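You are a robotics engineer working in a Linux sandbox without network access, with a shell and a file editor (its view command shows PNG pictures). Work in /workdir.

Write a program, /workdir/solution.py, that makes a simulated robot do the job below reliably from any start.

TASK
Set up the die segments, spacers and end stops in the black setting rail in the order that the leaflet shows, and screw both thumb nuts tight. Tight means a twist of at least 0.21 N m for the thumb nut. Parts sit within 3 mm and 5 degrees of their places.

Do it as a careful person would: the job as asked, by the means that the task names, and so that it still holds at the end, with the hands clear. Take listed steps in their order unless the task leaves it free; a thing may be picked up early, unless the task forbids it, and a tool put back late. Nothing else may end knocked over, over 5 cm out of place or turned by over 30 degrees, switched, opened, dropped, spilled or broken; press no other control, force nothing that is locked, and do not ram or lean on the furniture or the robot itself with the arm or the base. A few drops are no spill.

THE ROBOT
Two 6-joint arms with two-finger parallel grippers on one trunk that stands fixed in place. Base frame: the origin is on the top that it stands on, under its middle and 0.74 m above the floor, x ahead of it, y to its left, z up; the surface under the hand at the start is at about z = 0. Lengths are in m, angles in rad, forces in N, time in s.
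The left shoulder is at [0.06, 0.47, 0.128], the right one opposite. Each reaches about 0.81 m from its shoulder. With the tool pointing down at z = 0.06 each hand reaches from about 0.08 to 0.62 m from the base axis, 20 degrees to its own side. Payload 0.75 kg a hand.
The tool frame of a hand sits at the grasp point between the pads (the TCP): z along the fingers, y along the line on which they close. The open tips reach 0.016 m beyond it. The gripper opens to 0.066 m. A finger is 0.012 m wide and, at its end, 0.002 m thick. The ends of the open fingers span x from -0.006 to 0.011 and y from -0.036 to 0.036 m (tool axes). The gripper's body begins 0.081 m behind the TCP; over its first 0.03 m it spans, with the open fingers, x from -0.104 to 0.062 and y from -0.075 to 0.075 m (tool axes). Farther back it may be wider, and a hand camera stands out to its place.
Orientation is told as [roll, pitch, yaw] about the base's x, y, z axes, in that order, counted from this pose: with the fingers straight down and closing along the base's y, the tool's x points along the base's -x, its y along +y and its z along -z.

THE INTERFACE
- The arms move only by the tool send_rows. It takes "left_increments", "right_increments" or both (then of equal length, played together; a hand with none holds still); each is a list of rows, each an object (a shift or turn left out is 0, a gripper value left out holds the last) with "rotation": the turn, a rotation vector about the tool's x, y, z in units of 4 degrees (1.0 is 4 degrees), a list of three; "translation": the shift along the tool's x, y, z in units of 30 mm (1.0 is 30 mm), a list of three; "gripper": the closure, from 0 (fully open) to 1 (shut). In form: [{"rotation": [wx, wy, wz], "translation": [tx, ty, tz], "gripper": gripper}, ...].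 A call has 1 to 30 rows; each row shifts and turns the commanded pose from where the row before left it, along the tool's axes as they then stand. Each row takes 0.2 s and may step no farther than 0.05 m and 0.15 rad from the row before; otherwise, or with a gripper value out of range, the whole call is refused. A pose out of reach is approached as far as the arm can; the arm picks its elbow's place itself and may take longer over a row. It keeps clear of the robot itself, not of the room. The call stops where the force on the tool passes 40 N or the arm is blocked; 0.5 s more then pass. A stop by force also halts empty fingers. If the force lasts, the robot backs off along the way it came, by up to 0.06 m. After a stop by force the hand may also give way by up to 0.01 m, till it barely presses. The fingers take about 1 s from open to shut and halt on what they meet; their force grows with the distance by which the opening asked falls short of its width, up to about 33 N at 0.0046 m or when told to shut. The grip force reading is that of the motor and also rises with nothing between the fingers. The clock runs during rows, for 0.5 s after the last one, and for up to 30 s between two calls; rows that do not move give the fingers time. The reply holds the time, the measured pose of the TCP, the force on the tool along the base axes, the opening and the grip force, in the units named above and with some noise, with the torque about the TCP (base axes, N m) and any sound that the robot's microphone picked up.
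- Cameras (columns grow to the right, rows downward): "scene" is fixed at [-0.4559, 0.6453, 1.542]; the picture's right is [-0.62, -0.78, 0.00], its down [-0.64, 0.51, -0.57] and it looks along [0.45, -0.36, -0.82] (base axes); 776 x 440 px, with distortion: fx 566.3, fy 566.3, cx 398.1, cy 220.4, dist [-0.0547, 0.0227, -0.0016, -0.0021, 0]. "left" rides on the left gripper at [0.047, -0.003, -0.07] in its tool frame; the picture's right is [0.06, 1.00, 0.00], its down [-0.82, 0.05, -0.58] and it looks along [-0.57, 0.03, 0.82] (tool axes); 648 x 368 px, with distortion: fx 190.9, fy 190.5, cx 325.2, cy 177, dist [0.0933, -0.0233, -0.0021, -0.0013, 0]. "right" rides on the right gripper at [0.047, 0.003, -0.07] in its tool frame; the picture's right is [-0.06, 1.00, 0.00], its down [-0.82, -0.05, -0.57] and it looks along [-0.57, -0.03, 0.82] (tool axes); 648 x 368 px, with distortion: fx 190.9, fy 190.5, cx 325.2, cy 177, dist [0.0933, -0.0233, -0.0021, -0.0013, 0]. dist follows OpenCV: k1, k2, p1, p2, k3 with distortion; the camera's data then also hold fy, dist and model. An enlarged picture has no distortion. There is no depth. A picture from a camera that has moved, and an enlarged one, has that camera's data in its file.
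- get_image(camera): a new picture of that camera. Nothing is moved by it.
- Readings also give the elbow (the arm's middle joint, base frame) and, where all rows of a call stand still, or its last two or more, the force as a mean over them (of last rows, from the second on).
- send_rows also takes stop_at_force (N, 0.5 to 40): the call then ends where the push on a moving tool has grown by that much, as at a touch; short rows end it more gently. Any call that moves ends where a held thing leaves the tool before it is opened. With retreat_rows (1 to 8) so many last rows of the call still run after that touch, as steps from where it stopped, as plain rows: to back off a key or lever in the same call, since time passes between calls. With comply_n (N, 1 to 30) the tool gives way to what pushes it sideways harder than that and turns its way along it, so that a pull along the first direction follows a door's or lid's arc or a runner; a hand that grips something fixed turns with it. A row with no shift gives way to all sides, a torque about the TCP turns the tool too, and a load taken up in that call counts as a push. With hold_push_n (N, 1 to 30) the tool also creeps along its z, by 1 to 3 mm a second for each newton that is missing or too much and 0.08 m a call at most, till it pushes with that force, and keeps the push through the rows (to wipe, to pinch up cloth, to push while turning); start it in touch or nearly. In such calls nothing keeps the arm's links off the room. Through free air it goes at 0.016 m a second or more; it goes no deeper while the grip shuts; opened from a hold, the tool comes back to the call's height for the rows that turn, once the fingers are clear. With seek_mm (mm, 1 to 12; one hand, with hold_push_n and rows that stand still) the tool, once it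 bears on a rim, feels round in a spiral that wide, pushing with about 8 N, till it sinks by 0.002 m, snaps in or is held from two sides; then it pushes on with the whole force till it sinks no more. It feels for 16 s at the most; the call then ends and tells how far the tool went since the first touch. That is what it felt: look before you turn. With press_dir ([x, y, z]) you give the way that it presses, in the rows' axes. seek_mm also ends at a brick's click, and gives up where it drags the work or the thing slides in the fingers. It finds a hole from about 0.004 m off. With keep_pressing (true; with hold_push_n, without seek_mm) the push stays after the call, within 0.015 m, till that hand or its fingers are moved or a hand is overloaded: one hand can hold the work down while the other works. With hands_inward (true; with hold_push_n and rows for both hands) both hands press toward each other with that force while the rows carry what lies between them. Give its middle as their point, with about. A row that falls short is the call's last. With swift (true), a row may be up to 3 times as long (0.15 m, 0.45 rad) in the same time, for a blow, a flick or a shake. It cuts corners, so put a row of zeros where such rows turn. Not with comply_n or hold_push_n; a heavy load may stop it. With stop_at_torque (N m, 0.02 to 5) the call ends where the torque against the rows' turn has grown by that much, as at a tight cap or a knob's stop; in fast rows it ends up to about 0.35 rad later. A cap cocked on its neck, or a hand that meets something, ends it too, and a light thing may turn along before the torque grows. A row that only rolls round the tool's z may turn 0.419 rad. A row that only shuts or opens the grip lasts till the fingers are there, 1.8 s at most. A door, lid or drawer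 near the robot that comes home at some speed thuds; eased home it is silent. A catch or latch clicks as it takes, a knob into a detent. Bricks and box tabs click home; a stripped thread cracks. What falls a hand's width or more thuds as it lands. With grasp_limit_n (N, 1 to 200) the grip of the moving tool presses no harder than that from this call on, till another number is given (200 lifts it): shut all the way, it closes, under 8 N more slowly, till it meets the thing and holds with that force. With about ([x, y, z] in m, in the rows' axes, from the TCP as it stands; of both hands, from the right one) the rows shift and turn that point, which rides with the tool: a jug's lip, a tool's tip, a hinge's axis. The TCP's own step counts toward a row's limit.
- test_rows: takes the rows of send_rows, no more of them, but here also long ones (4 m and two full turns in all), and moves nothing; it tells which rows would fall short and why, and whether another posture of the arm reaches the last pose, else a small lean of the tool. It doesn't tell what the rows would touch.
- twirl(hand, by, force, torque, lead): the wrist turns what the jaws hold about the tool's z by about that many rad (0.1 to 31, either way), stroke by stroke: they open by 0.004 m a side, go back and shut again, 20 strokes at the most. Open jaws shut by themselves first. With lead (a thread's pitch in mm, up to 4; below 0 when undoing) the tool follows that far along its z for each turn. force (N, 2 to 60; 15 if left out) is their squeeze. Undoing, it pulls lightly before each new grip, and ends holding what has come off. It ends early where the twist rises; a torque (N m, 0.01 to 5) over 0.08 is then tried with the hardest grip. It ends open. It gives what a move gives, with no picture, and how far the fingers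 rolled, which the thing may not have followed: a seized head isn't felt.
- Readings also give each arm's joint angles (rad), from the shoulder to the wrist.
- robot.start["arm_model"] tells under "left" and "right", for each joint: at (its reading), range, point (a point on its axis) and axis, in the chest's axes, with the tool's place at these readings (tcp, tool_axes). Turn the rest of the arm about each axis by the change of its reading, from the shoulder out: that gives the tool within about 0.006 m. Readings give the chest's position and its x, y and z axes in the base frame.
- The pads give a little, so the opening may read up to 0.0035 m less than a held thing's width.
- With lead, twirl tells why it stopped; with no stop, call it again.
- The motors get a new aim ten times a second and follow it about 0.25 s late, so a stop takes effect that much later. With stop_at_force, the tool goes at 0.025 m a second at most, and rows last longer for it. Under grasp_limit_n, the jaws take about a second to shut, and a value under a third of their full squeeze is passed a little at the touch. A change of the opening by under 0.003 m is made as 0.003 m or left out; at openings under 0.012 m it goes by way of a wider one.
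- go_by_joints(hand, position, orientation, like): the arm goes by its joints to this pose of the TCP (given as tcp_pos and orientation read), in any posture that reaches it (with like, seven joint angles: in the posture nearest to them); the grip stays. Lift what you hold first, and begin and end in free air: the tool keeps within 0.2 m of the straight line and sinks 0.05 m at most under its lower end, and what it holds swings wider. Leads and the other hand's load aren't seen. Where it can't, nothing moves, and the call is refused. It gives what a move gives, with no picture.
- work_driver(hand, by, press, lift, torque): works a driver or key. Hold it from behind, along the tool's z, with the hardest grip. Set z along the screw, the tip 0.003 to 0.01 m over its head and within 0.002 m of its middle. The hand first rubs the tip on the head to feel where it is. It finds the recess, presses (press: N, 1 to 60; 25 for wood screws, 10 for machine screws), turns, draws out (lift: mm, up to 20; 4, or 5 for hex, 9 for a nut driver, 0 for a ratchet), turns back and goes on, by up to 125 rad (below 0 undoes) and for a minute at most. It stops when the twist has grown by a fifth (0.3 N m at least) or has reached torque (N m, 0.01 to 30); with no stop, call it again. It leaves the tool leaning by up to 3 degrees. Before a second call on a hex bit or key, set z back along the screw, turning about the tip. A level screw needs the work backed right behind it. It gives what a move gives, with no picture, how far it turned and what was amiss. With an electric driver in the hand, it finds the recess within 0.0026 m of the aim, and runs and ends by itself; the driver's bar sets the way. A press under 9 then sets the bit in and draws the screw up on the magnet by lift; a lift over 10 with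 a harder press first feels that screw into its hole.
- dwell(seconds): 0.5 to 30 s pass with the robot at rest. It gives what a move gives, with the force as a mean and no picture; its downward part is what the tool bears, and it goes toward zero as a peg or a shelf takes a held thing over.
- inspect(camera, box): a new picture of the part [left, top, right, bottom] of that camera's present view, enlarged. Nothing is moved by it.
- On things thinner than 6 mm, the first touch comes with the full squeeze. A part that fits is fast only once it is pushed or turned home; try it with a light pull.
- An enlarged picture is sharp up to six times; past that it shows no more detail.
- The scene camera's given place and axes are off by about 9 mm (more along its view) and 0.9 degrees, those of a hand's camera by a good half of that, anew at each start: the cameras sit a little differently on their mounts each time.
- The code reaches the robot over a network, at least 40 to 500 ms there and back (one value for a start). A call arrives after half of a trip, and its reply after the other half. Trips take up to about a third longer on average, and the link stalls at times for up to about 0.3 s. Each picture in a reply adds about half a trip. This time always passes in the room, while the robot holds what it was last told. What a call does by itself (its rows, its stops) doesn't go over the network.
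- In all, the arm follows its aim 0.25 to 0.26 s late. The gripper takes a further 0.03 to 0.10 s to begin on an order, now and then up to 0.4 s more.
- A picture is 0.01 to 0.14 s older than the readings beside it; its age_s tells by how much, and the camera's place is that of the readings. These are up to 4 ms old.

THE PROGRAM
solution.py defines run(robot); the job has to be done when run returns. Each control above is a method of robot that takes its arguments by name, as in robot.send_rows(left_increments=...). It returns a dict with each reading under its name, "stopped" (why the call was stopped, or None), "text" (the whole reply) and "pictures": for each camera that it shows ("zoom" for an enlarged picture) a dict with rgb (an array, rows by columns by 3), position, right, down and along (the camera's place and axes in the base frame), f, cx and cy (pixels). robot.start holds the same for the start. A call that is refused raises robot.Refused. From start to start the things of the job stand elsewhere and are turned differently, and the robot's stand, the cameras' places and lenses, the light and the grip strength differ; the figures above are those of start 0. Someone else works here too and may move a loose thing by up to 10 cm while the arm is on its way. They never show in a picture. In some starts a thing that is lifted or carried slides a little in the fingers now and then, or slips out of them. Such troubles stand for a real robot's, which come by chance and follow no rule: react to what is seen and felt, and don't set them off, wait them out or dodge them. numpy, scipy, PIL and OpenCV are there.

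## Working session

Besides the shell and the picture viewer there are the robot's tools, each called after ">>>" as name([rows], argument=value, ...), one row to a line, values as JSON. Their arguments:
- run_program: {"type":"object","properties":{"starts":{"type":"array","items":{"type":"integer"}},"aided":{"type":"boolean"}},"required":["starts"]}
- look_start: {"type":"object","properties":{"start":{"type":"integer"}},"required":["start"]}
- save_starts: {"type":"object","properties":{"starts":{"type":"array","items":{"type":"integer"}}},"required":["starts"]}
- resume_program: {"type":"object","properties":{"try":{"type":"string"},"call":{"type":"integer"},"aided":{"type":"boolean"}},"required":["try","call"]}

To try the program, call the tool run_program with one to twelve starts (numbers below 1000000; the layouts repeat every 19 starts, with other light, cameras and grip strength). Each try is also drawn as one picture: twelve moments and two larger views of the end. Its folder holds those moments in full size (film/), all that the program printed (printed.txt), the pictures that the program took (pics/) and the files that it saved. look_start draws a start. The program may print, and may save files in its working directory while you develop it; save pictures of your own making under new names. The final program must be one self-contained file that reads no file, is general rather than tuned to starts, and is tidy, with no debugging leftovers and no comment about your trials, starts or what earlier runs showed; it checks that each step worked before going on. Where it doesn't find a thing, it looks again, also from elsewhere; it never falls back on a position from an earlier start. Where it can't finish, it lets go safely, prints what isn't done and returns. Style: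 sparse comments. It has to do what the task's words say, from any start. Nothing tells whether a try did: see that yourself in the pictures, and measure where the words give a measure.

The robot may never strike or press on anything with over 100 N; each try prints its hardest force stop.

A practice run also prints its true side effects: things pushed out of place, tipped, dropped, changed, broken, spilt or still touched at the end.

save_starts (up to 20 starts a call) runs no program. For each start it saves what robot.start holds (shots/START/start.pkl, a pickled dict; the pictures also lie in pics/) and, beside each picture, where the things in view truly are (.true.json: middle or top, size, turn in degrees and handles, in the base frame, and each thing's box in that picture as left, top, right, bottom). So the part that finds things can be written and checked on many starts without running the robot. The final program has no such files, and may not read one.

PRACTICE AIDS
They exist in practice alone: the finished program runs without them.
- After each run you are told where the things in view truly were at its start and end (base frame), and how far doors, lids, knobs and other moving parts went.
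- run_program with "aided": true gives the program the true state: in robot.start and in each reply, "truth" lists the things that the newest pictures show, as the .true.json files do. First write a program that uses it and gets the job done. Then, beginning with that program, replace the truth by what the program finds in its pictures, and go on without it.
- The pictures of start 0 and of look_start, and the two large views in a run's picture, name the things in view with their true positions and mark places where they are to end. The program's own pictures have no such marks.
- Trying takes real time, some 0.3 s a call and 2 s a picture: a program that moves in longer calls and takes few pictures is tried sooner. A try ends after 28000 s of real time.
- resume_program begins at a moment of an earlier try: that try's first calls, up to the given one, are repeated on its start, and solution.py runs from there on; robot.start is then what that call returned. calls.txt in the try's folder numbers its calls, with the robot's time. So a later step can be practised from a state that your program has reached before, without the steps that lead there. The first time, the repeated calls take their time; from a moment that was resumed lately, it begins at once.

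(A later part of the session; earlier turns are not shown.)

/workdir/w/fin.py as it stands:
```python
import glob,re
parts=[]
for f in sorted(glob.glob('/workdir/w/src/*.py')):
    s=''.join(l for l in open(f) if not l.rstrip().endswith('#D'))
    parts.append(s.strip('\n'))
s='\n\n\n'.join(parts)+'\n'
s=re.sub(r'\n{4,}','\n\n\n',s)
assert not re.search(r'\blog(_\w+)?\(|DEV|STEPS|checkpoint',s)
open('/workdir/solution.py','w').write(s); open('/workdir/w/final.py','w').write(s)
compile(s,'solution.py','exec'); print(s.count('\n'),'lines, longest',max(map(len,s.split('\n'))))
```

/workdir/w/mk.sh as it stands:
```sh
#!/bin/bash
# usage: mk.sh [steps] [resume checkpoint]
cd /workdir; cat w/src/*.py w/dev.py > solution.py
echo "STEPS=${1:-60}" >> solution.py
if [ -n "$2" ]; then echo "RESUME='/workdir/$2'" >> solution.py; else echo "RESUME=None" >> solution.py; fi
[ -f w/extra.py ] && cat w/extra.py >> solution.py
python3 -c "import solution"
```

```bash
cd /workdir && cat w/src/h_plan.py w/src/i_bench.py
```

```text
# ---------------------------------------------------------------- grips and regrips

PAD_DEPTH, NUT_OFFSET, CARRY_HEIGHT, FAR, REGRIP_COST = 8.0, 2.0, 112.0, 30.0, 2.5


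@lru_cache(maxsize=None)
def hand_cloud(opening):
    """Points round the hand, with more margin the farther they lie from the fingertips."""
    levels = ((16, -5, 5, 0, 2), (8, -8, 7, 1, 5), (0, -11, 8, 2, 8), (-12, -16, 11, 3, 14),
              (-25, -20, 13, 4, 21), (-40, -27, 20, 6, 34), (-58, -33, 23, 8, 36))
    points = [lattice(spread(x0, x1, 14), s * (opening / 2 + spread(y0, y1, 14)), [z])
              for z, x0, x1, y0, y1 in levels for s in (1, -1)]
    points += [lattice(spread(-42, 42, 28), spread(-80, 80, 27), [-76]), lattice([-42, 42], [-80, 80], [-125]),
               lattice([40, 68], [-25, 0, 25], [-58, -100]), lattice([-110, -75], [-40, 0, 40], [-100, -160]),
               circle(48, -185, 8), circle(48, -245, 8)]
    return np.concatenate(points)


def placed(poses, points):
    return points @ poses[..., :3, :3].swapaxes(-1, -2) + poses[..., None, :3, 3]


def clearances(points, bodies, far=FAR):
    """Each point's distance from the bodies, if less than far."""
    flat = points.reshape(-1, 3)
    gaps, low, high = np.full(len(flat), far), flat.min(0), flat.max(0)
    for body in bodies:
        box = at(body.T, lattice(*body.shape.bounds.T))
        if (box.min(0) - far < high).all() and (box.max(0) + far > low).all():
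            near = ((flat > box.min(0) - far) & (flat < box.max(0) + far)).all(1)
            gaps[near] = np.minimum(gaps[near], body.distance(flat[near]))
    return gaps.reshape(points.shape[:-1])


def way_out(tools):
    """The direction between the fingers that is nearest to straight up."""
    return unit(EZ - tools[..., :3, 1] * tools[..., 2:3, 1])


def backed_off(tools, distance):
    moved = tools.copy()
    moved[..., :3, 3] += np.asarray(distance)[..., None] * way_out(tools)
    return moved


def grip_width(shape, grip):
    axis = np.abs(grip[:3, 1]).argmax()
    if axis == 1 and shape.band:
        return 2.0 * DIE_SIZES[shape.band][0]
    return float(np.round(np.ptp(shape.bounds[:, axis])))


@lru_cache(maxsize=None)
def grips_for(shape):
    """Tool poses in a part's frame: closing across its sides or ends, or from its top to its foot."""
    height, rise, aside = {NUT: (12, 2, 0), SPACER: (27, 4, 5), STOP: (30, 10, 4)}.get(shape, (31, 15, 4))
    pads = []
    for yaw, tilt in lattice(np.arange(0, 360, 30 if shape is NUT else 90), np.arange(0, 360, 10)) * DEG:
        pad = pose((aside * np.sin(tilt), 0, height + rise * np.cos(tilt)), turn(y=tilt) @ DOWN)
        pads.append(pose(R=turn(z=yaw)) @ pad @ pose(NUT_OFFSET * (shape is NUT) * EX))
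    for flip, yaw in lattice([-90, 90], np.arange(0, 360, 15)) * DEG if shape is not STOP else ():
        pads.append(pose(shape.middle, turn(x=flip, z=yaw)))
    return np.array(pads) @ pose(-PAD_DEPTH * EZ)


def tool_costs(arm, tools, widths, obstacles, lift=32.0):
    """The cost of each tool pose, with the fingers round something of the given width."""
    lean = np.arccos(np.clip(-tools[..., 2, 2], -1, 1))
    cost = np.where((lean < 62 * DEG) & (np.abs(tools[..., 2, 1]) < 0.8), 0.6 * lean + lean ** 2, np.inf)
    for distance in (0, lift):
        alive = np.isfinite(cost)
        if alive.any():
            cost[alive] += arm.strain(backed_off(tools[alive], distance)) / 2
    for width in np.unique(widths):
        alive = np.isfinite(cost) & (widths == width)
        if alive.any():
            points = placed(tools[alive], hand_cloud(width + 8))
            points = np.concatenate([points, points[:, :24] + 16 * way_out(tools[alive])[:, None]], 1)
            studs = placed(np.linalg.inv(tools[alive]), lattice([-STUD_X, STUD_X], [0], [STUD_TOP]))
            gap = np.c_[clearances(points, obstacles), points[..., 2], clearances(studs, [Body(HAND_BOUNDS)])].min(1)
            cost[alive] += np.where(gap > 0.5, 4 / np.clip(gap, 0.5, 12), np.inf)
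    return cost


def grip_costs(arm, shape, places, grips, obstacles, lift=32.0):
    """The cost of each grip on a part at each place; grips from top to foot are a last resort."""
    widths = np.array([grip_width(shape, grip) for grip in grips])
    return tool_costs(arm, places[:, None] @ grips, widths, obstacles, lift) + 5 * np.abs(grips[:, 2, 1]).round()


def pushes(arm, part, obstacles):
    """Tool poses and ways for pushing a part aside with the fingertips, the best first."""
    skin = at(part.T, part.shape.cloud)
    turns = lattice([-20, 0, 20], [-20, 0, 20], np.arange(0, 360, 30)) * DEG
    tools = np.array([pose(R=turn(*angles) @ DOWN) for angles in turns]) @ pose(-16 * EZ)
    options = []
    for side, aside in itertools.product(np.array(circle(1, 0, 16)), (0, 5, -5)):
        start = part.middle + aside * np.cross(EZ, side) + (((skin - part.middle) @ side).min() - 11) * side
        start[2] = max(skin[:, 2].max() - 12, 6)
        room = clearances(skin + np.outer([10, 25, 40], side)[:, None], obstacles).mean()
        costs = sum(tool_costs(arm, pose(start + gone * side) @ tools, 0, obstacles) for gone in (0, 22, 44)) / 3
        costs += 0.2 * abs(aside) - room + max(abs(part.middle[0] + 60 * side[0]) + 40 - TABLE[1, 0], 0)
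        options += [(costs[i], pose(start) @ tools[i], 44 * side) for i in np.argsort(costs)[:4]]
    return [option[1:] for option in sorted(options, key=lambda option: option[0]) if np.isfinite(option[0])]


def free_spots(arms, obstacles):
    """Some roomy spots on the table, most of them where both arms reach."""
    between = (arms[0].base + arms[1].base) / 2 * (1, 1, 0)
    spots = lattice(np.arange(-420, 421, 12.0), np.arange(between[1] + 50, 130, 12.0), [0])
    room = clearances(spots + 5 * EZ, obstacles, 75.0)
    chosen = []
    for anchor in ((0, 120), (0, 170), (60, 130), (-60, 130), (170, 150), (-170, 150), (280, 150), (-280, 150)):
        worth = np.where(room > 38, room - 0.25 * norm(spots - between - (*anchor, 0)), -np.inf)
        if np.isfinite(worth.max()):
            chosen.append(spots[worth.argmax()])
            room[norm(spots - chosen[-1]) < 40] = 0
    return chosen


def resting_places(shape, spot):
    places = []
    for rest, yaw in itertools.product(rests(shape), np.arange(0, 360, 20) * DEG):
        if rest[2, 2] > -0.9 and not (shape is NUT and rest[2, 2] > 0.9 and yaw):
            T = pose(spot, turn(z=yaw) @ rest) @ pose(-shape.middle)
            places.append(pose(-at(T, np.concatenate(shape.corners))[:, 2].min() * EZ) @ T)
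    return np.array(places)


class Route:
    """Plans how a part gets home: with one grip if it is due, or by way of spots on the table."""

    def __init__(self, arms, shape, home, obstacles, due=True):
        self.arms, self.shape, self.obstacles, self.due = arms, shape, obstacles, due
        self.grips = grips_for(shape)
        self.homes = np.array([home @ pose(R=turn(z=yaw * DEG)) for yaw in range(0, 360, 30 if shape is NUT else 180)])

    def costs(self, arm, places, grips):
        return grip_costs(arm, self.shape, places, grips, self.obstacles)

    def home_costs(self, arm, grips):
        lean = np.arccos(np.clip(-grips[:, 2, 2], -1, 1))
        fitting = lean < 9 * DEG if self.shape is NUT else np.abs(grips[:, 1, 1]) > 0.9
        cost = grip_costs(arm, self.shape, self.homes, grips, self.obstacles, 32 if self.shape is NUT else 85)
        return np.where(fitting, cost + 2 * lean ** 2, np.inf)

    @cached_property
    def stages(self):
        """Places on the table, spot by spot, and the cost of getting home from each."""
        spots = [resting_places(self.shape, spot) for spot in free_spots(self.arms, self.obstacles)]
        if not spots:
            raise Failed("there is no room on the table")
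        costs = np.hstack([np.vstack([self.costs(arm, places, self.grips) for places in spots]) for arm in self.arms])
        onward = np.concatenate([self.home_costs(arm, self.grips).min(0) for arm in self.arms])
        for _ in range(3):
            remaining = REGRIP_COST + (costs + onward).min(1)
            onward = np.minimum(onward, (costs + remaining[:, None]).min(0))
        return spots, remaining, onward.reshape(2, -1)

    def pickings(self, T):
        """Arms and grips for the part at T, the best first."""
        here = np.array([self.costs(arm, T[None], self.grips)[0] for arm in self.arms])
        direct = here + [self.home_costs(arm, self.grips).min(0) for arm in self.arms]
        yield from self._ranked(direct, (REGRIP_COST + 3) * self.due)
        yield from self._ranked(here + self.stages[2], np.inf)

    def _ranked(self, costs, limit):
        for side, index in zip(*np.unravel_index(np.argsort(costs, None), costs.shape)):
            if costs[side, index] < limit:
                DEV['pick'] = (self.arms[side].side, 'cost', costs[side, index], 'grip z', self.grips[index][:3, 2], 'y', self.grips[index][:3, 1])  #D
                yield self.arms[side], self.grips[index]

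    def destination(self, arm):
        """Where the part in the arm's hand is best taken, and whether that is home."""
        grip = inv(arm.held.T)[None]
        direct = np.where(self.due, self.home_costs(arm, grip)[:, 0], np.inf)
        if direct.min() > REGRIP_COST + 2:
            spots, remaining, _ = self.stages
            staged = np.concatenate([self.costs(arm, places, grip)[:, 0] for places in spots]) + np.minimum(remaining, 99)
            log('  destination', direct.min(), staged.min())  #D
            if staged.min() < direct.min():
                return np.concatenate(spots)[staged.argmin()], False
        if not np.isfinite(direct.min()):
            raise Failed(f"the {self.shape.name} cannot be put anywhere")
        return self.homes[direct.argmin()], True


# ---------------------------------------------------------------- keeping track of the table

def above(arm, tool):
    """A pose over the given one in which the hand and its load clear everything on the table."""
    points = hand_cloud(FULL_OPENING)
    if arm.held:
        points = np.r_[points, at(arm.held.T, arm.held.shape.cloud)]
    for _ in range(2):
        tool = arm.eased(pose(max(CARRY_HEIGHT - at(tool, points)[:, 2].min(), 0) * EZ) @ tool)
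    return tool


class Bench:
    """What stands where, and the arms' ways round it."""

    def __init__(self, robot, wanted):
        self.arms = left, right = Arm(robot, "left"), Arm(robot, "right")
        left.other, right.other = right, left
        self.wanted, self.fixed, self.parts, self.strangers = wanted, [], [], []

    def explore(self):
        """Calibrates both arms and finds out what is on the table."""
        left, right = self.arms
        right.swing(station(right, 340, *PARK))
        seen = {arm: calibrate(arm) for arm in self.arms}
        for arm, views in seen.items():
            for view in views:
                arm.register(view)
        views = seen[left] + seen[right]
        post = Body(POST, pose((left.cal.base @ inv(left.shoulder))[:3, 3] * (1, 1, 0)))
        self.fixed = [RAIL, *RACKS, find_leaflet(views), post, left.at_base(PEDESTAL), right.at_base(PEDESTAL)]
        self.search(views)

    def known(self, but=None):
        return [body for body in self.fixed + self.parts if body is not but]

    def obstacles(self, but=None):
        return (self.known(but) + [arm.at_base(KEEP_OUT) for arm in self.arms]
                + [Body(STRANGER, pose(middle * (1, 1, 0))) for middle, mass in self.strangers if mass > 200])

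    def missing(self):
        return list(self.wanted - Counter(part.shape for part in self.parts))

    def nearest_arm(self, part):
        return min(self.arms, key=lambda arm: norm(arm.base - part.middle))

    def rise(self, arm):
        tool = arm.tool
        top = above(arm, tool)
        height = top[2, 3] - tool[2, 3]
        if height > 8:
            arm.glide(backed_off(tool, min(height, 30)), top, pace=20)

    def park(self, arm):
        if np.abs(arm.q - arm.park).max() > 0.1:
            self.travel(arm, arm.cal.tool(arm.park), alone=False)

    def travel(self, arm, tool, alone=True):
        if alone:
            self.park(arm.other)
        self.rise(arm)
        goal, obstacles = arm.cal.joints(tool), self.obstacles() + arm.other.bodies()
        points = hand_cloud(FULL_OPENING)
        if arm.held:
            points = np.r_[points, at(arm.held.T, arm.held.shape.cloud)]

        def worth(detour):
            path = arc(arm.q, goal, 30, detour)
            gaps = clearances(placed(np.array([arm.cal.tool(q) for q in path]), points), obstacles).min(1)
            return -(np.maximum(18 - gaps, 0) ** 2).sum() - 0.1 * norm(detour) - 1e4 * (min(q[2] for q in path) < 0.4)

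        detours = ((0, 0, 0), (-50, 0, 20), (-110, 0, 50), (-170, 0, 110), (70, 0, 30))
        arm.swing(goal, max(detours, key=worth))

    def viewpoints(self, arm, point):
        """Costs, tool poses and directions from which the arm can look at a point."""
        camera = arm.cal.camera_in_tool[:3, 3]
        ray = unit((8, 0, 16) - camera)
        tools, directions = [], []
        for heading, slope, yaw in lattice(np.arange(0, 360, 30), [48, 68], np.arange(0, 360, 30)) * DEG:
            direction, R = turn(y=-slope, z=heading)[:, 0], turn(z=yaw) @ DOWN
            R = rot(unit(np.cross(direction, R @ ray)) * np.arccos(-direction @ R @ ray)) @ R
            tools.append(pose(point + 235 * direction - R @ camera, R))
            directions.append(direction)
        tools = np.array(tools)
        points = placed(tools, hand_cloud(FULL_OPENING))
        safe = (clearances(points, self.obstacles() + arm.other.bodies()) > 22).all(1) & (points[..., 2] > 105).all(1)
        cost = np.where(safe, arm.strain(tools) + np.arccos(np.clip(-tools[:, 2, 2], -1, 1)), np.inf)
        for body in self.fixed[3:]:
            cost[body.hides(point + 10 * EZ, point + 235 * np.array(directions))] += 3
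        return cost, tools, np.array(directions)

    def look_round(self, point, count=3):
        """Wide and enlarged views of a point from several sides."""
        options = {arm: self.viewpoints(arm, point) for arm in self.arms}
        arm = max(self.arms, key=lambda arm: (options[arm][0] < 2.5).sum())
        cost, tools, directions = options[arm]
        views = []
        while len(views) < 2 * count and np.isfinite(cost.min()):
            best = (cost + 0.2 * norm(rotvec(tools @ inv(arm.tool)))).argmin()
            self.travel(arm, tools[best])
            views += [arm.photo(), arm.photo(point, 55)]
            likeness = directions @ directions[best]
            cost = np.where(likeness > np.cos(22 * DEG), np.inf, cost + 4 * np.maximum(likeness - 0.6, 0))
        return views

    def survey(self):
        views = []
        for arm in self.arms:
            self.park(arm.other)
            self.park(arm)
            for place in SURVEY[::-1]:
                self.travel(arm, arm.cal.tool(station(arm, (arm.shoulder @ inv(arm.cal.base))[0, 3], *place)))
                views.append(arm.photo())
        return views

    def vanished(self, views):
        """Forgets the parts in whose place the views show bare table, and gives them."""
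        tables = [(view, paints(view.rgb, view.table)["table"]) for view in views if view.valid is not None]
        gone = []
        for part in self.parts:
            core = part.middle + 0.5 * (at(part.T, part.shape.cloud[::4]) - part.middle)
            shares = [look_up(table, view.project(core[view.sees(core)])).sum() / len(core)
                      for view, table in tables if norm(part.middle - view.eye) < 450]
            if max(shares, default=0) > 0.6:
                gone.append(part)
                log('  vanished', part.shape.name, part.middle, shares)  #D
        self.parts = [part for part in self.parts if part not in gone]
        return gone

    def admit(self, part):
        alike = [other for other in self.parts if other.shape is part.shape]
        if len(alike) >= max(self.wanted[part.shape], 1):
            self.parts.remove(min(alike, key=lambda other: norm(other.middle - part.middle)))
        self.parts.append(part)

    def take_stock(self, views):
        """Identifies what the views show beyond the known things; notes the rest as strangers."""
        self.vanished(views)
        wide = [view for view in views if view.valid is not None]
        for least in (150, 30):
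            cells, weights = find_lumps(wide, self.known(), self.arms[0].base[1] - 40)
            self.strangers = []
            while len(cells) and (lump := densest(cells, weights))[1] > least:
                part = identify(lump[0], views, self.known(), PARTS, RESTING) if self.missing() or lump[1] > 150 else None
                left = norm(cells[:, :2] - lump[0][:2]) > (8 if part else 25)
                if part:
                    self.admit(part)
                    left &= part.distance(cells) > 12
                else:
                    self.strangers.append(lump)
                cells, weights = cells[left], weights[left]
        log('  stock', len(self.parts), 'missing', [shape.name for shape in self.missing()], 'strangers', self.strangers)  #D

    def search(self, views):
        """Takes stock, and looks more closely at strangers while a part is missing."""
        examined = []
        self.take_stock(views)
        while self.missing() and len(examined) < 5:
            fresh = [middle for middle, _ in self.strangers if all(norm(middle - old) > 15 for old in examined)]
            if not fresh:
                break
            examined.append(fresh[0])
            views = views + self.look_round(fresh[0])
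            self.take_stock(views)
            for middle, _ in self.strangers:
                if self.missing() and norm(middle - fresh[0]) < 45:
                    part = identify(middle, views, self.known(), self.missing(), LEANING)
                    if part:
                        self.admit(part)
                        self.take_stock(views)
                        break
```

```bash
cd /workdir && cp -r w/src w/src_023 && python3 w/fin.py && df -h /workdir | tail -1 && du -sh runs
```

```text
1940 lines, longest 124
/dev/vda        252G  7.4G   74G  10% /
5.9G	runs
```

>>> run_program(starts=[200,201,202])

```text
start 200: the program ran to its end; ended at 997 s after 673 calls; force stops 0; side effects: none; picture: runs/024_start200/film.png
truly, at the start (base frame, m): end stop middle [0.268, 0.462, 0.047], turned -90.0 degrees; long yellow die segment middle [0.265, 0.168, 0.031], turned 180.0 degrees; short yellow die segment middle [0.267, 0.399, 0.044], turned -90.0 degrees; middle yellow die segment middle [0.156, 0.256, 0.031], turned -14.0 degrees; spacer block middle [0.302, 0.52, 0.022], turned 48.0 degrees; middle blue die segment middle [0.116, -0.139, 0.031], turned 31.0 degrees; long blue die segment middle [0.377, -0.015, 0.031], turned 10.0 degrees; short blue die segment middle [0.353, 0.421, 0.044], turned -90.0 degrees; spacer block middle [0.137, -0.214, 0.022], turned 49.0 degrees; short green die segment middle [0.267, -0.358, 0.044], turned -90.0 degrees; middle green die segment middle [0.168, -0.152, 0.031], turned 27.0 degrees; long green die segment middle [0.413, -0.078, 0.013], turned -95.0 degrees; end stop middle [0.268, -0.422, 0.047], turned -90.0 degrees; thumb nut middle [0.171, 0.098, 0.009], turned -23.0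 degrees; thumb nut middle [0.377, 0.173, 0.009], turned 16.0 degrees; longest yellow die segment middle [0.352, 0.352, 0.044], turned -90.0 degrees
truly, at the end (base frame, m): end stop middle [0.31, 0.18, 0.047], turned -90.0 degrees; long yellow die segment middle [0.31, 0.142, 0.044], turned -90.0 degrees; short yellow die segment middle [0.31, 0.115, 0.044], turned -90.0 degrees; middle yellow die segment middle [0.31, 0.095, 0.044], turned -90.0 degrees; spacer block middle [0.31, 0.072, 0.035], turned 90.0 degrees; middle blue die segment middle [0.31, 0.05, 0.044], turned 90.0 degrees; long blue die segment middle [0.31, 0.017, 0.044], turned 90.0 degrees; short blue die segment middle [0.31, -0.011, 0.044], turned 90.0 degrees; spacer block middle [0.31, -0.029, 0.035], turned 90.0 degrees; short green die segment middle [0.31, -0.046, 0.044], turned -90.0 degrees; middle green die segment middle [0.31, -0.067, 0.044], turned 90.0 degrees; long green die segment middle [0.31, -0.1, 0.044], turned 90.0 degrees; end stop middle [0.31, -0.14, 0.047], turned -90.0 degrees; thumb nut middle [0.31, 0.18, 0.083], turned -41.0 degrees; thumb nut middle [0.31, -0.14, 0.083], turned -58.0 degrees; longest green die segment middle [0.353, -0.41, 0.044], turned -90.0 degrees
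Looking again: the thumb nut is not where it was
All parts are in their places and both thumb nuts are tight.

start 201: the program ran to its end; ended at 1207 s after 497 calls; force stops 0; side effects: none; picture: runs/024_start201/film.png
truly, at the start (base frame, m): end stop middle [0.317, 0.412, 0.047], turned -90.0 degrees; long yellow die segment middle [0.419, 0.061, 0.031], turned 71.0 degrees; short yellow die segment middle [0.317, 0.349, 0.044], turned -90.0 degrees; middle yellow die segment middle [0.501, 0.43, 0.031], turned 150.0 degrees; spacer block middle [0.288, 0.173, 0.022], turned 101.0 degrees; middle blue die segment middle [0.476, -0.314, 0.031], turned -78.0 degrees; long blue die segment middle [0.452, -0.042, 0.031], turned 2.0 degrees; short blue die segment middle [0.402, 0.371, 0.044], turned -90.0 degrees; spacer block middle [0.454, -0.448, 0.022], turned 38.0 degrees; short green die segment middle [0.318, -0.408, 0.044], turned -90.0 degrees; middle green die segment middle [0.267, -0.507, 0.031], turned 1.0 degrees; long green die segment middle [0.241, -0.226, 0.031], turned 101.0 degrees; end stop middle [0.318, -0.472, 0.047], turned -90.0 degrees; thumb nut middle [0.215, -0.11, 0.009], turned 134.0 degrees; thumb nut middle [0.283, -0.06, 0.009], turned 118.0 degrees; longest blue die segment middle [0.403, -0.337, 0.044], turned -90.0 degrees
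truly, at the end (base frame, m): 
Looking again: the left arm: stopped in row 6 (left hand): the held thing left the tool; the commanded pose is now the measured one
Broken off: no more headway is made
Not done: item 2 of 15, the thumb nut
Not done: item 3 of 15, the yellow 40 mm die segment
Not done: item 4 of 15, the yellow 15 mm die segment
Not done: item 5 of 15, the yellow 25 mm die segment
Not done: item 6 of 15, the spacer
Not done: item 7 of 15, the blue 25 mm die segment
Not done: item 8 of 15, the blue 40 mm die segment
Not done: item 9 of 15, the blue 15 mm die segment
Not done: item 10 of 15, the spacer
Not done: item 11 of 15, the green 15 mm die segment
Not done: item 12 of 15, the green 25 mm die segment
Not done: item 13 of 15, the green 40 mm die segment
Not done: item 14 of 15, the end stop
Not done: item 15 of 15, the thumb nut

start 202: the program ran to its end; ended at 1096 s after 684 calls; force stops 0; side effects: none; picture: runs/024_start202/film.png
truly, at the start (base frame, m): end stop middle [0.318, 0.412, 0.047], turned -90.0 degrees; long yellow die segment middle [0.379, 0.508, 0.031], turned 148.0 degrees; short yellow die segment middle [0.317, 0.349, 0.044], turned -90.0 degrees; middle yellow die segment middle [0.272, -0.025, 0.031], turned -137.0 degrees; spacer block middle [0.237, 0.36, 0.022], turned -120.0 degrees; middle blue die segment middle [0.429, -0.063, 0.031], turned 93.0 degrees; long blue die segment middle [0.263, 0.089, 0.012], turned 90.0 degrees; short blue die segment middle [0.403, 0.371, 0.044], turned -90.0 degrees; spacer block middle [0.263, -0.172, 0.01], turned 73.0 degrees; short green die segment middle [0.317, -0.408, 0.044], turned -90.0 degrees; middle green die segment middle [0.267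, -0.226, 0.031], turned 45.0 degrees; long green die segment middle [0.183, -0.014, 0.031], turned 127.0 degrees; end stop middle [0.318, -0.472, 0.047], turned -90.0 degrees; thumb nut middle [0.192, -0.139, 0.009], turned -111.0 degrees; thumb nut middle [0.261, -0.127, 0.009], turned -24.0 degrees; longest blue die segment middle [0.403, -0.337, 0.044], turned -90.0 degrees
truly, at the end (base frame, m): end stop middle [0.36, 0.13, 0.047], turned -90.0 degrees; long yellow die segment middle [0.36, 0.092, 0.044], turned 90.0 degrees; short yellow die segment middle [0.36, 0.064, 0.044], turned -90.0 degrees; middle yellow die segment middle [0.36, 0.044, 0.044], turned -90.0 degrees; spacer block middle [0.36, 0.022, 0.035], turned 90.0 degrees; middle blue die segment middle [0.36, -0.001, 0.044], turned 91.0 degrees; long blue die segment middle [0.36, -0.033, 0.044], turned 91.0 degrees; short blue die segment middle [0.36, -0.061, 0.044], turned -90.0 degrees; spacer block middle [0.36, -0.078, 0.035], turned -90.0 degrees; short green die segment middle [0.36, -0.096, 0.044], turned 90.0 degrees; middle green die segment middle [0.36, -0.117, 0.044], turned 90.0 degrees; long green die segment middle [0.36, -0.15, 0.044], turned -90.0 degrees; end stop middle [0.36, -0.191, 0.047], turned -90.0 degrees; thumb nut middle [0.36, -0.19, 0.083], turned -128.0 degrees; thumb nut middle [0.36, 0.13, 0.083], turned -43.0 degrees; longest green die segment middle [0.403, -0.46, 0.044], turned -90.0 degrees
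All parts are in their places and both thumb nuts are tight.
```

View /workdir/runs/024_start201/film.png

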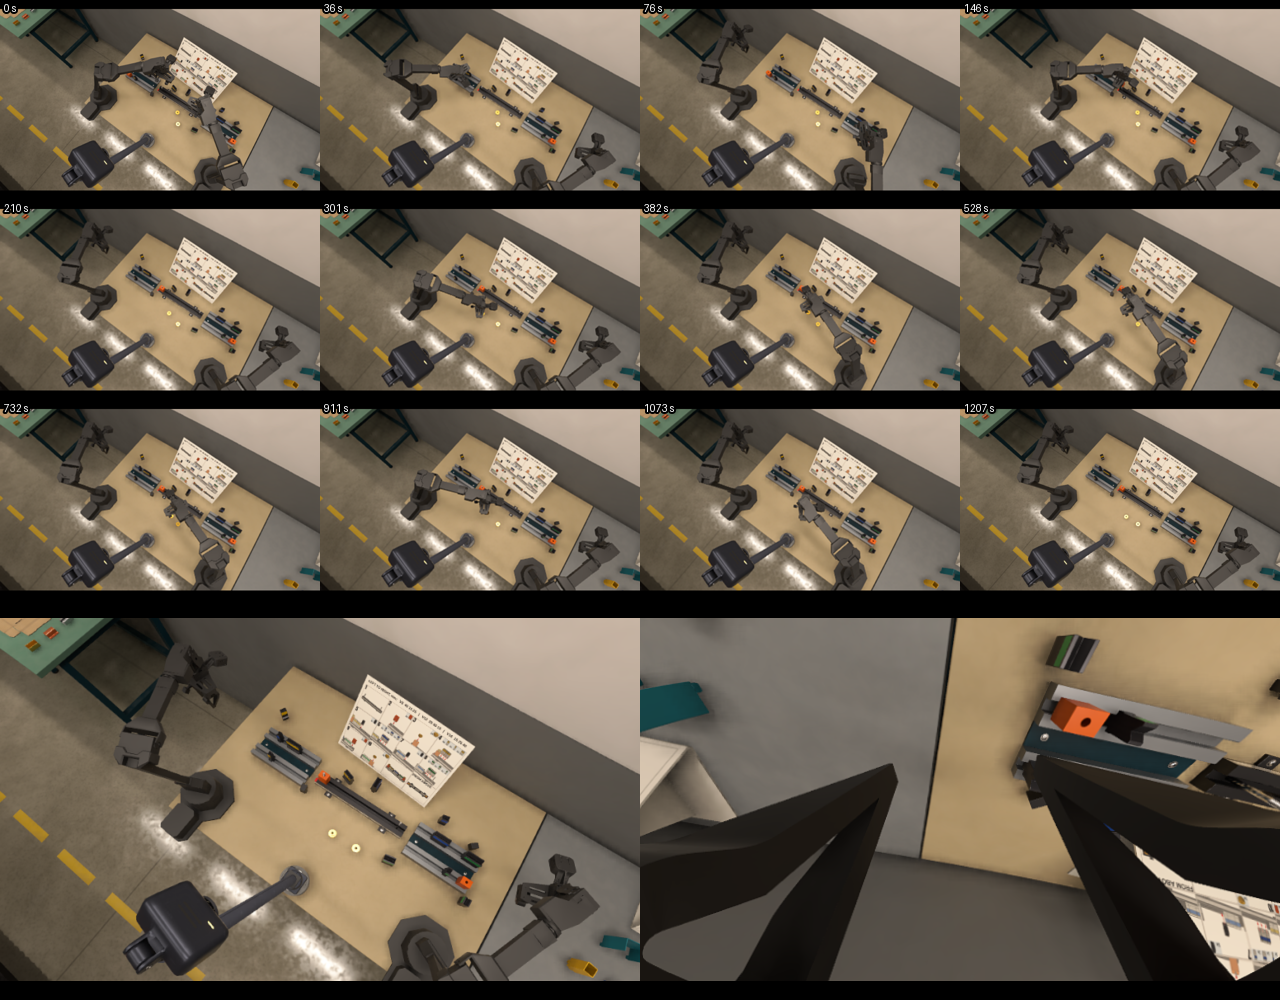

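```bash
cd /workdir && ls runs/024_start201 && ls runs/024_start201/pics | wc -l && grep -n "left the tool" -B12 -A25 runs/024_start201/calls.txt | cut -c1-220 | head -70; head -5 runs/024_start201/calls.txt | cut -c1-200
```

```text
calls.txt
film
film.png
pics
printed.txt
solution.py
364
1 3.8 s send_rows
2 5.8 s send_rows
3 6.1 s inspect
4 6.5 s get_image
5 10.6 s send_rows
```

```bash
cd /workdir && cat w/src/d_find.py && cat w/dev.py && w/mk.sh 6
```

```text
# ---------------------------------------------------------------- finding the parts

# How much a pixel's paint speaks for a surface of some paint; None stands for any other pixel.
PLAIN_ODDS = {"dark": {"dark": 1, "table": -2, None: -0.6},
              "yellow": {"yellow": 2, "table": -1.5, None: -1},
              "orange": {"orange": 2, "table": -2, None: -1}}
LUMP_ODDS = {"table": -3, "dark": 1, "yellow": 1.5, "blue": 2.5, "green": 2.5, "orange": 1.5}


def odds_map(masks, odds):
    return np.select([masks[paint] for paint in odds if paint], [odds[paint] for paint in odds if paint],
                     odds[None]).astype(np.float32)


def backed(view, points, bodies):
    """Whether known things, or the room beyond the table, lie behind the points."""
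    rays = points - view.eye
    ground = view.eye + rays * view.eye[2] / np.maximum(-rays[:, 2:], 1)
    found = ((ground[:, :2] < TABLE[0]) | (ground[:, :2] > TABLE[1])).any(1)
    for body in bodies:
        found[~found] = Body(body.shape, body.T, 1.5).hides(view.eye, ground[~found])
    return found


def find_leaflet(views):
    xs, ys = np.arange(-600, 600, 3.0), np.arange(30, 380, 3.0)
    plan = lattice(xs, ys, [0.0])
    bare = np.zeros(len(plan), np.float32)
    for view in views:
        seen = view.sees(plan)
        bare[seen] += look_up(paints(view.rgb, view.table)["table"], view.project(plan[seen]))
    bare = np.minimum(bare, 3).reshape(len(xs), len(ys)).T
    rim = np.r_[lattice(spread(-210, 210, 10), [0]), lattice([-210, 210], spread(0, 100, 10))]
    outward = np.where(np.abs(rim[:, :1]) < 210, (0, -6), np.sign(rim) * (6, 0))
    places, best = lattice(spread(-300, 300, 4), spread(70, 260, 3)), []
    for yaw in np.arange(-20, 21) * DEG:
        outer, inner = (pick(bare, (places[:, None] + (rim + s * outward) @ turn(z=-yaw)[:2, :2] - plan[0, :2]) / 3)
                        for s in (1, -1))
        score = (outer - inner).sum(1)
        best.append((score.max(), yaw, *places[score > score.max() - 3].mean(0)))
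    _, yaw, x, y = max(best)
    return Body(LEAFLET, pose((x, y, 0), turn(z=yaw)))


def find_lumps(views, known, nearest):
    """Points, with their weights, that the views show to be filled and no known body explains."""
    cells = lattice(np.arange(-594, 595, 6.0), np.arange(nearest, 330, 6.0), np.arange(9, 100, 7.5))
    cells = cells[(cells[:, 2] < 70) | (np.abs(cells[:, 1]) < 72)]
    masks = [paints(view.rgb, view.table) for view in views]
    for bodies in ((), known):
        for body in bodies:
            cells = cells[body.distance(cells) > 4]
        score = np.zeros(len(cells))
        for view, mask in zip(views, masks):
            seen = view.sees(cells, bodies)
            points, uv = cells[seen], view.project(cells[seen])
            votes = np.full(len(points), -1.0 if bodies else 0.0)
            for paint, odds in LUMP_ODDS.items():
                shows = look_up(mask[paint], uv)
                alike = [body for body in bodies if paint in (body.shape.colour, body.shape.band)]
                votes[shows] = odds
                if bodies and paint == "dark":
                    votes[shows] /= 1 + backed(view, points[shows], bodies)
                if bodies and paint != "table":
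                    votes[shows] *= ~backed(view, points[shows], alike)
            score[seen] += votes * np.minimum(350 / norm(points - view.eye), 1)
        cells, score = cells[score > 1.2], score[score > 1.2]
    return cells, score


def densest(cells, weights):
    """The middle and weight of the heaviest lump."""
    index = np.rint((cells[:, :2] - cells[:, :2].min(0)) / 6).astype(int)
    plan = np.zeros(index.max(0) + 1)
    np.add.at(plan, tuple(index.T), weights)
    middle = cells[ndimage.gaussian_filter(plan, 1.5, mode="constant")[tuple(index.T)].argmax()]
    for _ in range(2):
        near = norm(cells[:, :2] - middle[:2]) < 25
        middle = np.average(cells[near], 0, weights[near])
    return middle, weights[near].sum()


class Patch:
    """What a view shows round a point, redrawn to scale as edge directions and paints."""

    CELL, HALF, SHIFT = 1.5, 46, 14

    def __init__(self, view, middle, known):
        self.view, self.range = view, norm(middle - view.eye)
        along = unit(middle - view.eye)
        right = unit(np.cross(view.T[:3, 1], along))
        self.middle, self.axes = middle, np.c_[right, np.cross(along, right), along]
        self.size = 2 * self.HALF + 1
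        steps = (np.arange(3 * self.size) - 3 * self.HALF - 1) * self.CELL / 3
        points = (middle + lattice(steps, steps) @ self.axes.T[1::-1]).reshape(len(steps), -1, 3)
        uv, points = view.project(points), points[1::3, 1::3].reshape(-1, 3)
        blur = max(0.3 * view.f / self.range, 0.5)
        self.shown = view.sees(points).reshape(self.size, -1)
        self.clear = view.sees(points, known).reshape(self.size, -1)
        self.backed = backed(view, points, known).reshape(self.size, -1)
        self.masks = paints(pick(cv2.GaussianBlur(view.rgb, (0, 0), blur), uv), view.table)
        tones = pick(view.tones(blur), uv)
        gx, gy = cv2.Sobel(tones, -1, 1, 0) / 8, cv2.Sobel(tones, -1, 0, 1) / 8
        energy = (gx * gx + gy * gy).mean(2) + 8
        self.edges = [self._shrink(cv2.GaussianBlur(part.mean(2) / energy, (0, 0), 1.2)) * self.shown
                      for part in (gx * gx - gy * gy, 2 * gx * gy)]

    def _shrink(self, image):
        return cv2.resize(image, (self.size, self.size), interpolation=cv2.INTER_AREA)

    def amount(self, paint):
        """The area near the middle that has this paint."""
        return (self._shrink(np.float32(self.masks[paint])) * self.clear)[16:-16, 16:-16].sum() * self.CELL ** 2

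    def paint_odds(self, shape):
        plain = self._shrink(odds_map(self.masks, PLAIN_ODDS[shape.colour]))
        plain[(plain > 0) & self.backed] *= 0.4 if shape.colour == "dark" else 1
        band = self._shrink(odds_map(self.masks, {shape.band or "dark": 3, None: -1.5}))
        return plain * self.clear, band * self.clear

    def flatten(self, offsets):
        local = offsets @ self.axes
        return local[..., :2] * self.range / (self.range + local[..., 2:]) / self.CELL

    def match(self, shape, turns, shifts):
        """Scores of the shape for each turn and each shift of its middle."""
        points, ways, skin, banded, edge_shown, area = shape.aspects
        aspect = (-self.axes[:, 2] @ turns @ ASPECTS.T).argmax(1)
        edge_uv, ahead, skin_uv = (self.flatten(p @ turns.transpose(0, 2, 1)) for p in (points, points + ways, skin))
        tx, ty = np.moveaxis(ahead - edge_uv, -1, 0)
        length = 22 * edge_shown[aspect] / (np.hypot(tx, ty) + 1e-6)
        room = self.HALF - self.SHIFT
        side = 2 * room + 1
        edge_at, skin_at = ((np.clip(np.rint(uv), -room, room).astype(int) + room) @ (1, side)
                            for uv in (edge_uv, skin_uv))
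        columns = np.c_[edge_at, edge_at + side ** 2, skin_at + (2 + banded) * side ** 2]
        weights = np.c_[(ty * ty - tx * tx) * length, -2 * tx * ty * length, area[aspect]].astype(np.float32)
        used = weights != 0
        templates = sparse.csr_matrix((weights[used], columns[used], np.r_[0, used.sum(1).cumsum()]),
                                      (len(turns), 4 * side ** 2))
        width = 2 * self.SHIFT + 1
        windows = sliding_window_view(np.float32([*self.edges, *self.paint_odds(shape)]), (width, width), (1, 2))
        moved = np.clip(np.rint(self.flatten(shifts)), -self.SHIFT, self.SHIFT).astype(int) + self.SHIFT
        return (templates @ windows.reshape(-1, width ** 2))[:, moved @ (1, width)]

    def paint_score(self, body):
        """The evidence of the paints for a body, and the most that there could be."""
        _, _, skin, banded, _, area = body.shape.aspects
        area = area[(-self.axes[:, 2] @ body.T[:3, :3] @ ASPECTS.T).argmax()]
        uv = np.clip(self.flatten(at(body.T, skin + body.shape.middle) - self.middle) + self.HALF, 0, self.size - 1)
        plain, band = (look_up(odds, uv) for odds in self.paint_odds(body.shape))
        return np.where(banded, band, plain) @ area, look_up(self.clear, uv) @ area


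def rests(shape):
    """The ways in which a shape can lie on the table."""
    sides = [np.eye(3), turn(x=np.pi), turn(x=np.pi / 2 + shape.lean)]
    return sides if shape is NUT else sides + [turn(y=np.pi / 2)]


RESTING, LEANING = ("upright", "lying"), ("leaning",)


@lru_cache(maxsize=None)
def trial_turns(shape, posture):
    yaws = np.array([turn(z=a) for a in np.arange(0, 360, 6) * DEG])
    distinct = yaws[:1 if shape is NUT else 30]
    if posture == "upright":
        return distinct
    if posture == "lying":
        return np.concatenate([(yaws if rest[2, 2] > -0.9 else distinct) @ rest for rest in rests(shape)[1:]])
    return np.concatenate([rot(unit(np.cross(EZ, up)) * np.arccos(up[2])) @ distinct[::2] for up in sphere(320)])


def plausible(body, others):
    """Whether the body neither floats nor lies inside something. An arm's base is only roughly known."""
    points = at(body.T, [*body.shape.cloud, body.shape.middle])
    near = [other for other in others if other.distance(body.middle[None]) < body.shape.radius]
    gap = min([points[:, 2].min()] + [other.distance(points).min() for other in near if other.shape is not PEDESTAL])
    return -3.5 < gap < (35 if any(other.shape is PEDESTAL for other in near) else 3.5)


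def likely_bodies(patches, shapes, posture):
    """The best few distinct guesses at what the patches show."""
    middle, shifts = patches[0].middle, lattice(*[np.arange(-20, 21, 2.0)] * 3)
    shifts = shifts[norm(shifts) < 21]
    guesses = []
    for shape in shapes:
        every = trial_turns(shape, posture)
        for turns in np.array_split(every, len(every) // 1000 + 1):
            score = sum(patch.match(shape, turns, shifts) for patch in patches)
            depth = (turns[:, 2] @ (np.concatenate(shape.corners) - shape.middle).T).min(1)
            score[depth[:, None] + middle[2] + shifts[:, 2] < -3] = -1e6
            for i in np.argsort(-score.max(1))[:6]:
                T = pose(middle + shifts[score[i].argmax()], turns[i]) @ pose(-shape.middle)
                guesses.append((score[i].max(), Body(shape, T)))
    guesses.sort(key=lambda guess: -guess[0])
    chosen = []
    for score, guess in guesses:
        rivals = [body for body in chosen if body.shape is guess.shape]
        if score > 0.6 * guesses[0][0] and len(rivals) < 3 and all(
                np.abs(rival.distance(at(guess.T, guess.shape.cloud))).max() > 5 for rival in rivals):
            chosen.append(guess)
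    return chosen[:5 if posture == "upright" else 10]


def identify(middle, views, known, shapes, postures):
    """The part that best explains what the views show near a point, or None."""
    ball = middle + 25 * sphere(40) * (1, 1, 0.6) + 5 * EZ
    worth = [(view.sees(ball, known).mean() - 0.45) * view.f / norm(middle - view.eye) for view in views]
    views = [views[i] for i in np.argsort(worth)[::-1][:5] if worth[i] > max(0.04, 0.15 * max(worth))]
    if len(views) < 2:
        return None
    patches = [Patch(view, middle, known) for view in views]
    shapes = [shape for shape in shapes if sum(patch.amount(shape.band or shape.colour) for patch in patches) > 30]
    best, fits = None, []
    for posture in postures:
        slack = [4] * 3 + [0.15 if posture == "leaning" else 0.05] * 3
        for guess in likely_bodies(patches, shapes, posture):
            fit = Fit(guess.shape, guess.T, views, known, slack, (4, 2.5, 1.5, 0.8))
            evidence, area = np.sum([patch.paint_score(fit) for patch in patches], 0)
            fit.paint = evidence / (area + 1)  #D
            fit.merit = evidence + area * (3 * (fit.support - 0.35) - 1.5 * (not plausible(fit, known)))
            fits.append(fit)
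        best = max(fits, key=lambda fit: fit.merit, default=None)
        if best and best.merit > 0 and best.support > 0.58:
            break
    if best: best.fits = fits  #D
    log_identify(middle, views, best, postures[0])  #D
    return Body(best.shape, best.T) if best and best.merit > 0 and best.support > 0.42 else None


# ================================================================ development only
import pickle, time, traceback, os
np.set_printoptions(suppress=True,linewidth=200,precision=1,legacy='1.25')
DEV=dict(n=0,t=0.,f=None,t0=time.time(),on=False)
def log(*a):
    s=f"{DEV['n']:4} {DEV['t']:5.0f} "+' '.join(f'{x:.2f}' if isinstance(x,float) else ' '.join(str(x).split()).replace('[ ','[').replace(' ]',']') if not isinstance(x,str) else x for x in a)
    if DEV['on']:
        with open('log.txt','a') as f: f.write(s+'\n')
    else: print(s)
class _P(pickle.Pickler):
    def persistent_id(s,o):
        if isinstance(o,Shape):
            if o.name=='fingers': return ('f',float(np.round(2*(o.corners[0][0,1]+.15),3)))
            return ('s',_shapes().index(o))
        if o is DEV.get('robot',s): return ('r',)
        if isinstance(o,type) and globals().get(o.__name__) is o and o.__module__==Shape.__module__: return ('c',o.__name__)
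class _U(pickle.Unpickler):
    def persistent_load(s,p):
        return {'f':lambda:make_fingers(p[1]),'s':lambda:_shapes()[p[1]],'r':lambda:DEV.get('robot'),'c':lambda:globals()[p[1]]}[p[0]]()
def _shapes(): return PARTS+[RAIL.shape,RACKS[0].shape,RACKS[1].shape,LEAFLET,POST,PEDESTAL,STRANGER,UPPER_LINK,LOWER_LINK,PALM,FIXTURE]
def dump(o,f):
    with open(f,'wb') as h: _P(h).dump(o)
def undump(f): return _U(open(f,'rb')).load()
def log_call(arm,control,args,r):
    DEV['n']+=1; DEV['t']=r.get('time',DEV['t'])
    if r.get('stopped') or 'out of reach' in r['text']: log('  STOP',control,r['stopped'],r['text'][:200].replace('\n',' | '))
    for l in r['text'].split('\n'):
        if 'sound' in l.lower() or 'heard' in l.lower(): log('  SOUND',l)
    if r.get('truth'): DEV['truth']=r['truth']
    with open('calls.log','a') as f: f.write(f"{DEV['n']} {DEV['t']} {arm.side} {control} {np.round(arm.tool[:3,3],2).tolist()} q {np.round(arm.q,4).tolist()} c {np.round(unchain(inv(arm.shoulder)@arm.command),4).tolist()} w {arm.opening:.1f} {r.get(arm.side+'_gripper_force')} F {arm.force.tolist()}\n")
def log_view(arm,v):
    v.n=DEV['n']; DEV['W']=arm.cal.base@inv(arm.shoulder); d=dict(v.__dict__); d['rgb']=cv2.imencode('.jpg',v.rgb,[cv2.IMWRITE_JPEG_QUALITY,99,cv2.IMWRITE_JPEG_SAMPLING_FACTOR,cv2.IMWRITE_JPEG_SAMPLING_FACTOR_444])[1]
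    d['valid']=None if v.valid is None else np.packbits(v.valid); d['tool']=arm.cal.tool(v.q); d['held']=arm.held; d['side']=arm.side
    dump(d,f'v{v.n:04}.pk')
def load_view(f):
    v=View.__new__(View); v.__dict__=undump(f); v.rgb=cv2.imdecode(v.rgb,1)
    if v.valid is not None: v.valid=np.unpackbits(v.valid).reshape(v.rgb.shape[:2]).astype(bool)
    return v
def overlay(v,bodies,others=(),gamma=.65):
    im=(255*(v.rgb[...,::-1]/255.)**gamma).astype(np.uint8).copy()
    for b,col in zip(bodies,((0,255,255),(255,0,255),(255,255,0))):
        for u in edge_points(v,b,others,5)[1]: cv2.circle(im,(int(round(u[0])),int(round(u[1]))),int(v.valid is None and b is bodies[0]),col,-1)
    return im[::-1,::-1]
def log_fit(kind,fit,guess,views,others,tool=np.eye(4)):
    R=tool[:3,:3]
    log('   ',kind,fit.shape.name[:9],'n',fit.count,'sup',float(fit.support),'moved',(fit.middle-guess.middle)@R,rotvec(fit.T@inv(guess.T))@R/DEG,'at',fit.middle)
    if DEV['on']:
        cv2.imwrite(f'o{views[0].n:04}_{kind}.jpg',overlay(views[0],[fit],others))
        dump(dict(fit=Body(fit.shape,fit.T),guess=Body(guess.shape,guess.T),others=[Body(b.shape,b.T) for b in others],views=[v.n for v in views]),f'f{views[0].n:04}_{kind}.pk')
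def log_identify(m,views,best,leaning):
    if best is None: return log('    identify none',m,leaning)
    riv=max([g.merit for g in best.fits if g.shape is not best.shape or norm(g.middle-best.middle)>3],default=0); del best.fits
    log('    identify',best.shape.name[:9],best.middle,'up',best.T[:3,2],'sup',float(best.support),'paint',float(best.paint),'merit',int(best.merit),'rival',float(riv/best.merit),leaning)
def log_rail(job,arm):
    v=arm.photo(); o=job.parts+[Body(arm.held.shape,arm.tool@arm.held.T,1)]; p=(arm.tool@arm.held.T)[:3,3]
    f=Fit(RAIL.shape,np.eye(4),[v],o,[2]*3+[.01]*3,(3,1.5,.8),p)
    log('    rail n',f.count,'sup',float(f.support),at(f.T,p)-p,rotvec(f.T)/DEG); cv2.imwrite(f'o{v.n:04}_rail.jpg',overlay(v,[f],o))
def checkpoint(job):
    DEV['steps']=DEV.get('steps',0)+1
    if DEV['steps']>STEPS: raise Failed('steps')
    dump(job,f"c{DEV['n']:04}.pk"); log('CHECKPOINT real',int(time.time()-DEV['t0']),'cpu',int(time.process_time()))
def run(robot):
    DEV.update(robot=robot,on=True); cv2.setNumThreads(1)
    try:
        if RESUME:
            job=undump(RESUME); DEV['n']=int(RESUME[-7:-3])
            for a in job.arms: a.note(robot.start)
        else:
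            job=Job(robot); succeeds(job.explore,3)
        succeeds(job.work,1); succeeds(job.wind_up,3)
        log('END', [place.shape.name for place in job.unfinished()])
    except Exception:
        log(traceback.format_exc())
    print('\n'*3000)
```

>>> run_program(starts=[201], aided=true)

```text
start 201: the program ran to its end; ended at 393 s after 226 calls; force stops 0; side effects: none; picture: runs/025_start201/film.png
truly, at the start (base frame, m): end stop middle [0.317, 0.412, 0.047], turned -90.0 degrees; long yellow die segment middle [0.419, 0.061, 0.031], turned 71.0 degrees; short yellow die segment middle [0.317, 0.349, 0.044], turned -90.0 degrees; middle yellow die segment middle [0.501, 0.43, 0.031], turned 150.0 degrees; spacer block middle [0.288, 0.173, 0.022], turned 101.0 degrees; middle blue die segment middle [0.476, -0.314, 0.031], turned -78.0 degrees; long blue die segment middle [0.452, -0.042, 0.031], turned 2.0 degrees; short blue die segment middle [0.402, 0.371, 0.044], turned -90.0 degrees; spacer block middle [0.454, -0.448, 0.022], turned 38.0 degrees; short green die segment middle [0.318, -0.408, 0.044], turned -90.0 degrees; middle green die segment middle [0.267, -0.507, 0.031], turned 1.0 degrees; long green die segment middle [0.241, -0.226, 0.031], turned 101.0 degrees; end stop middle [0.318, -0.472, 0.047], turned -90.0 degrees; thumb nut middle [0.215, -0.11, 0.009], turned 134.0 degrees; thumb nut middle [0.283, -0.06, 0.009], turned 118.0 degrees; longest blue die segment middle [0.403, -0.337, 0.044], turned -90.0 degrees
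truly, at the end (base frame, m): end stop middle [0.36, 0.129, 0.047], turned -90.0 degrees; long yellow die segment middle [0.36, 0.091, 0.044], turned 90.0 degrees; short yellow die segment middle [0.318, 0.349, 0.044], turned -90.0 degrees; middle yellow die segment middle [0.501, 0.43, 0.031], turned 150.0 degrees; spacer block middle [0.288, 0.173, 0.022], turned 101.0 degrees; middle blue die segment middle [0.476, -0.314, 0.031], turned -78.0 degrees; long blue die segment middle [0.452, -0.042, 0.031], turned 2.0 degrees; short blue die segment middle [0.402, 0.371, 0.044], turned -90.0 degrees; spacer block middle [0.454, -0.448, 0.022], turned 38.0 degrees; short green die segment middle [0.318, -0.408, 0.044], turned -90.0 degrees; middle green die segment middle [0.267, -0.507, 0.031], turned 1.0 degrees; long green die segment middle [0.241, -0.226, 0.031], turned 101.0 degrees; end stop middle [0.318, -0.472, 0.047], turned -90.0 degrees; thumb nut middle [0.215, -0.11, 0.009], turned 134.0 degrees; thumb nut middle [0.36, 0.13, 0.083], turned 99.0 degrees; longest green die segment middle [0.403, -0.46, 0.044], turned -90.0 degrees
```

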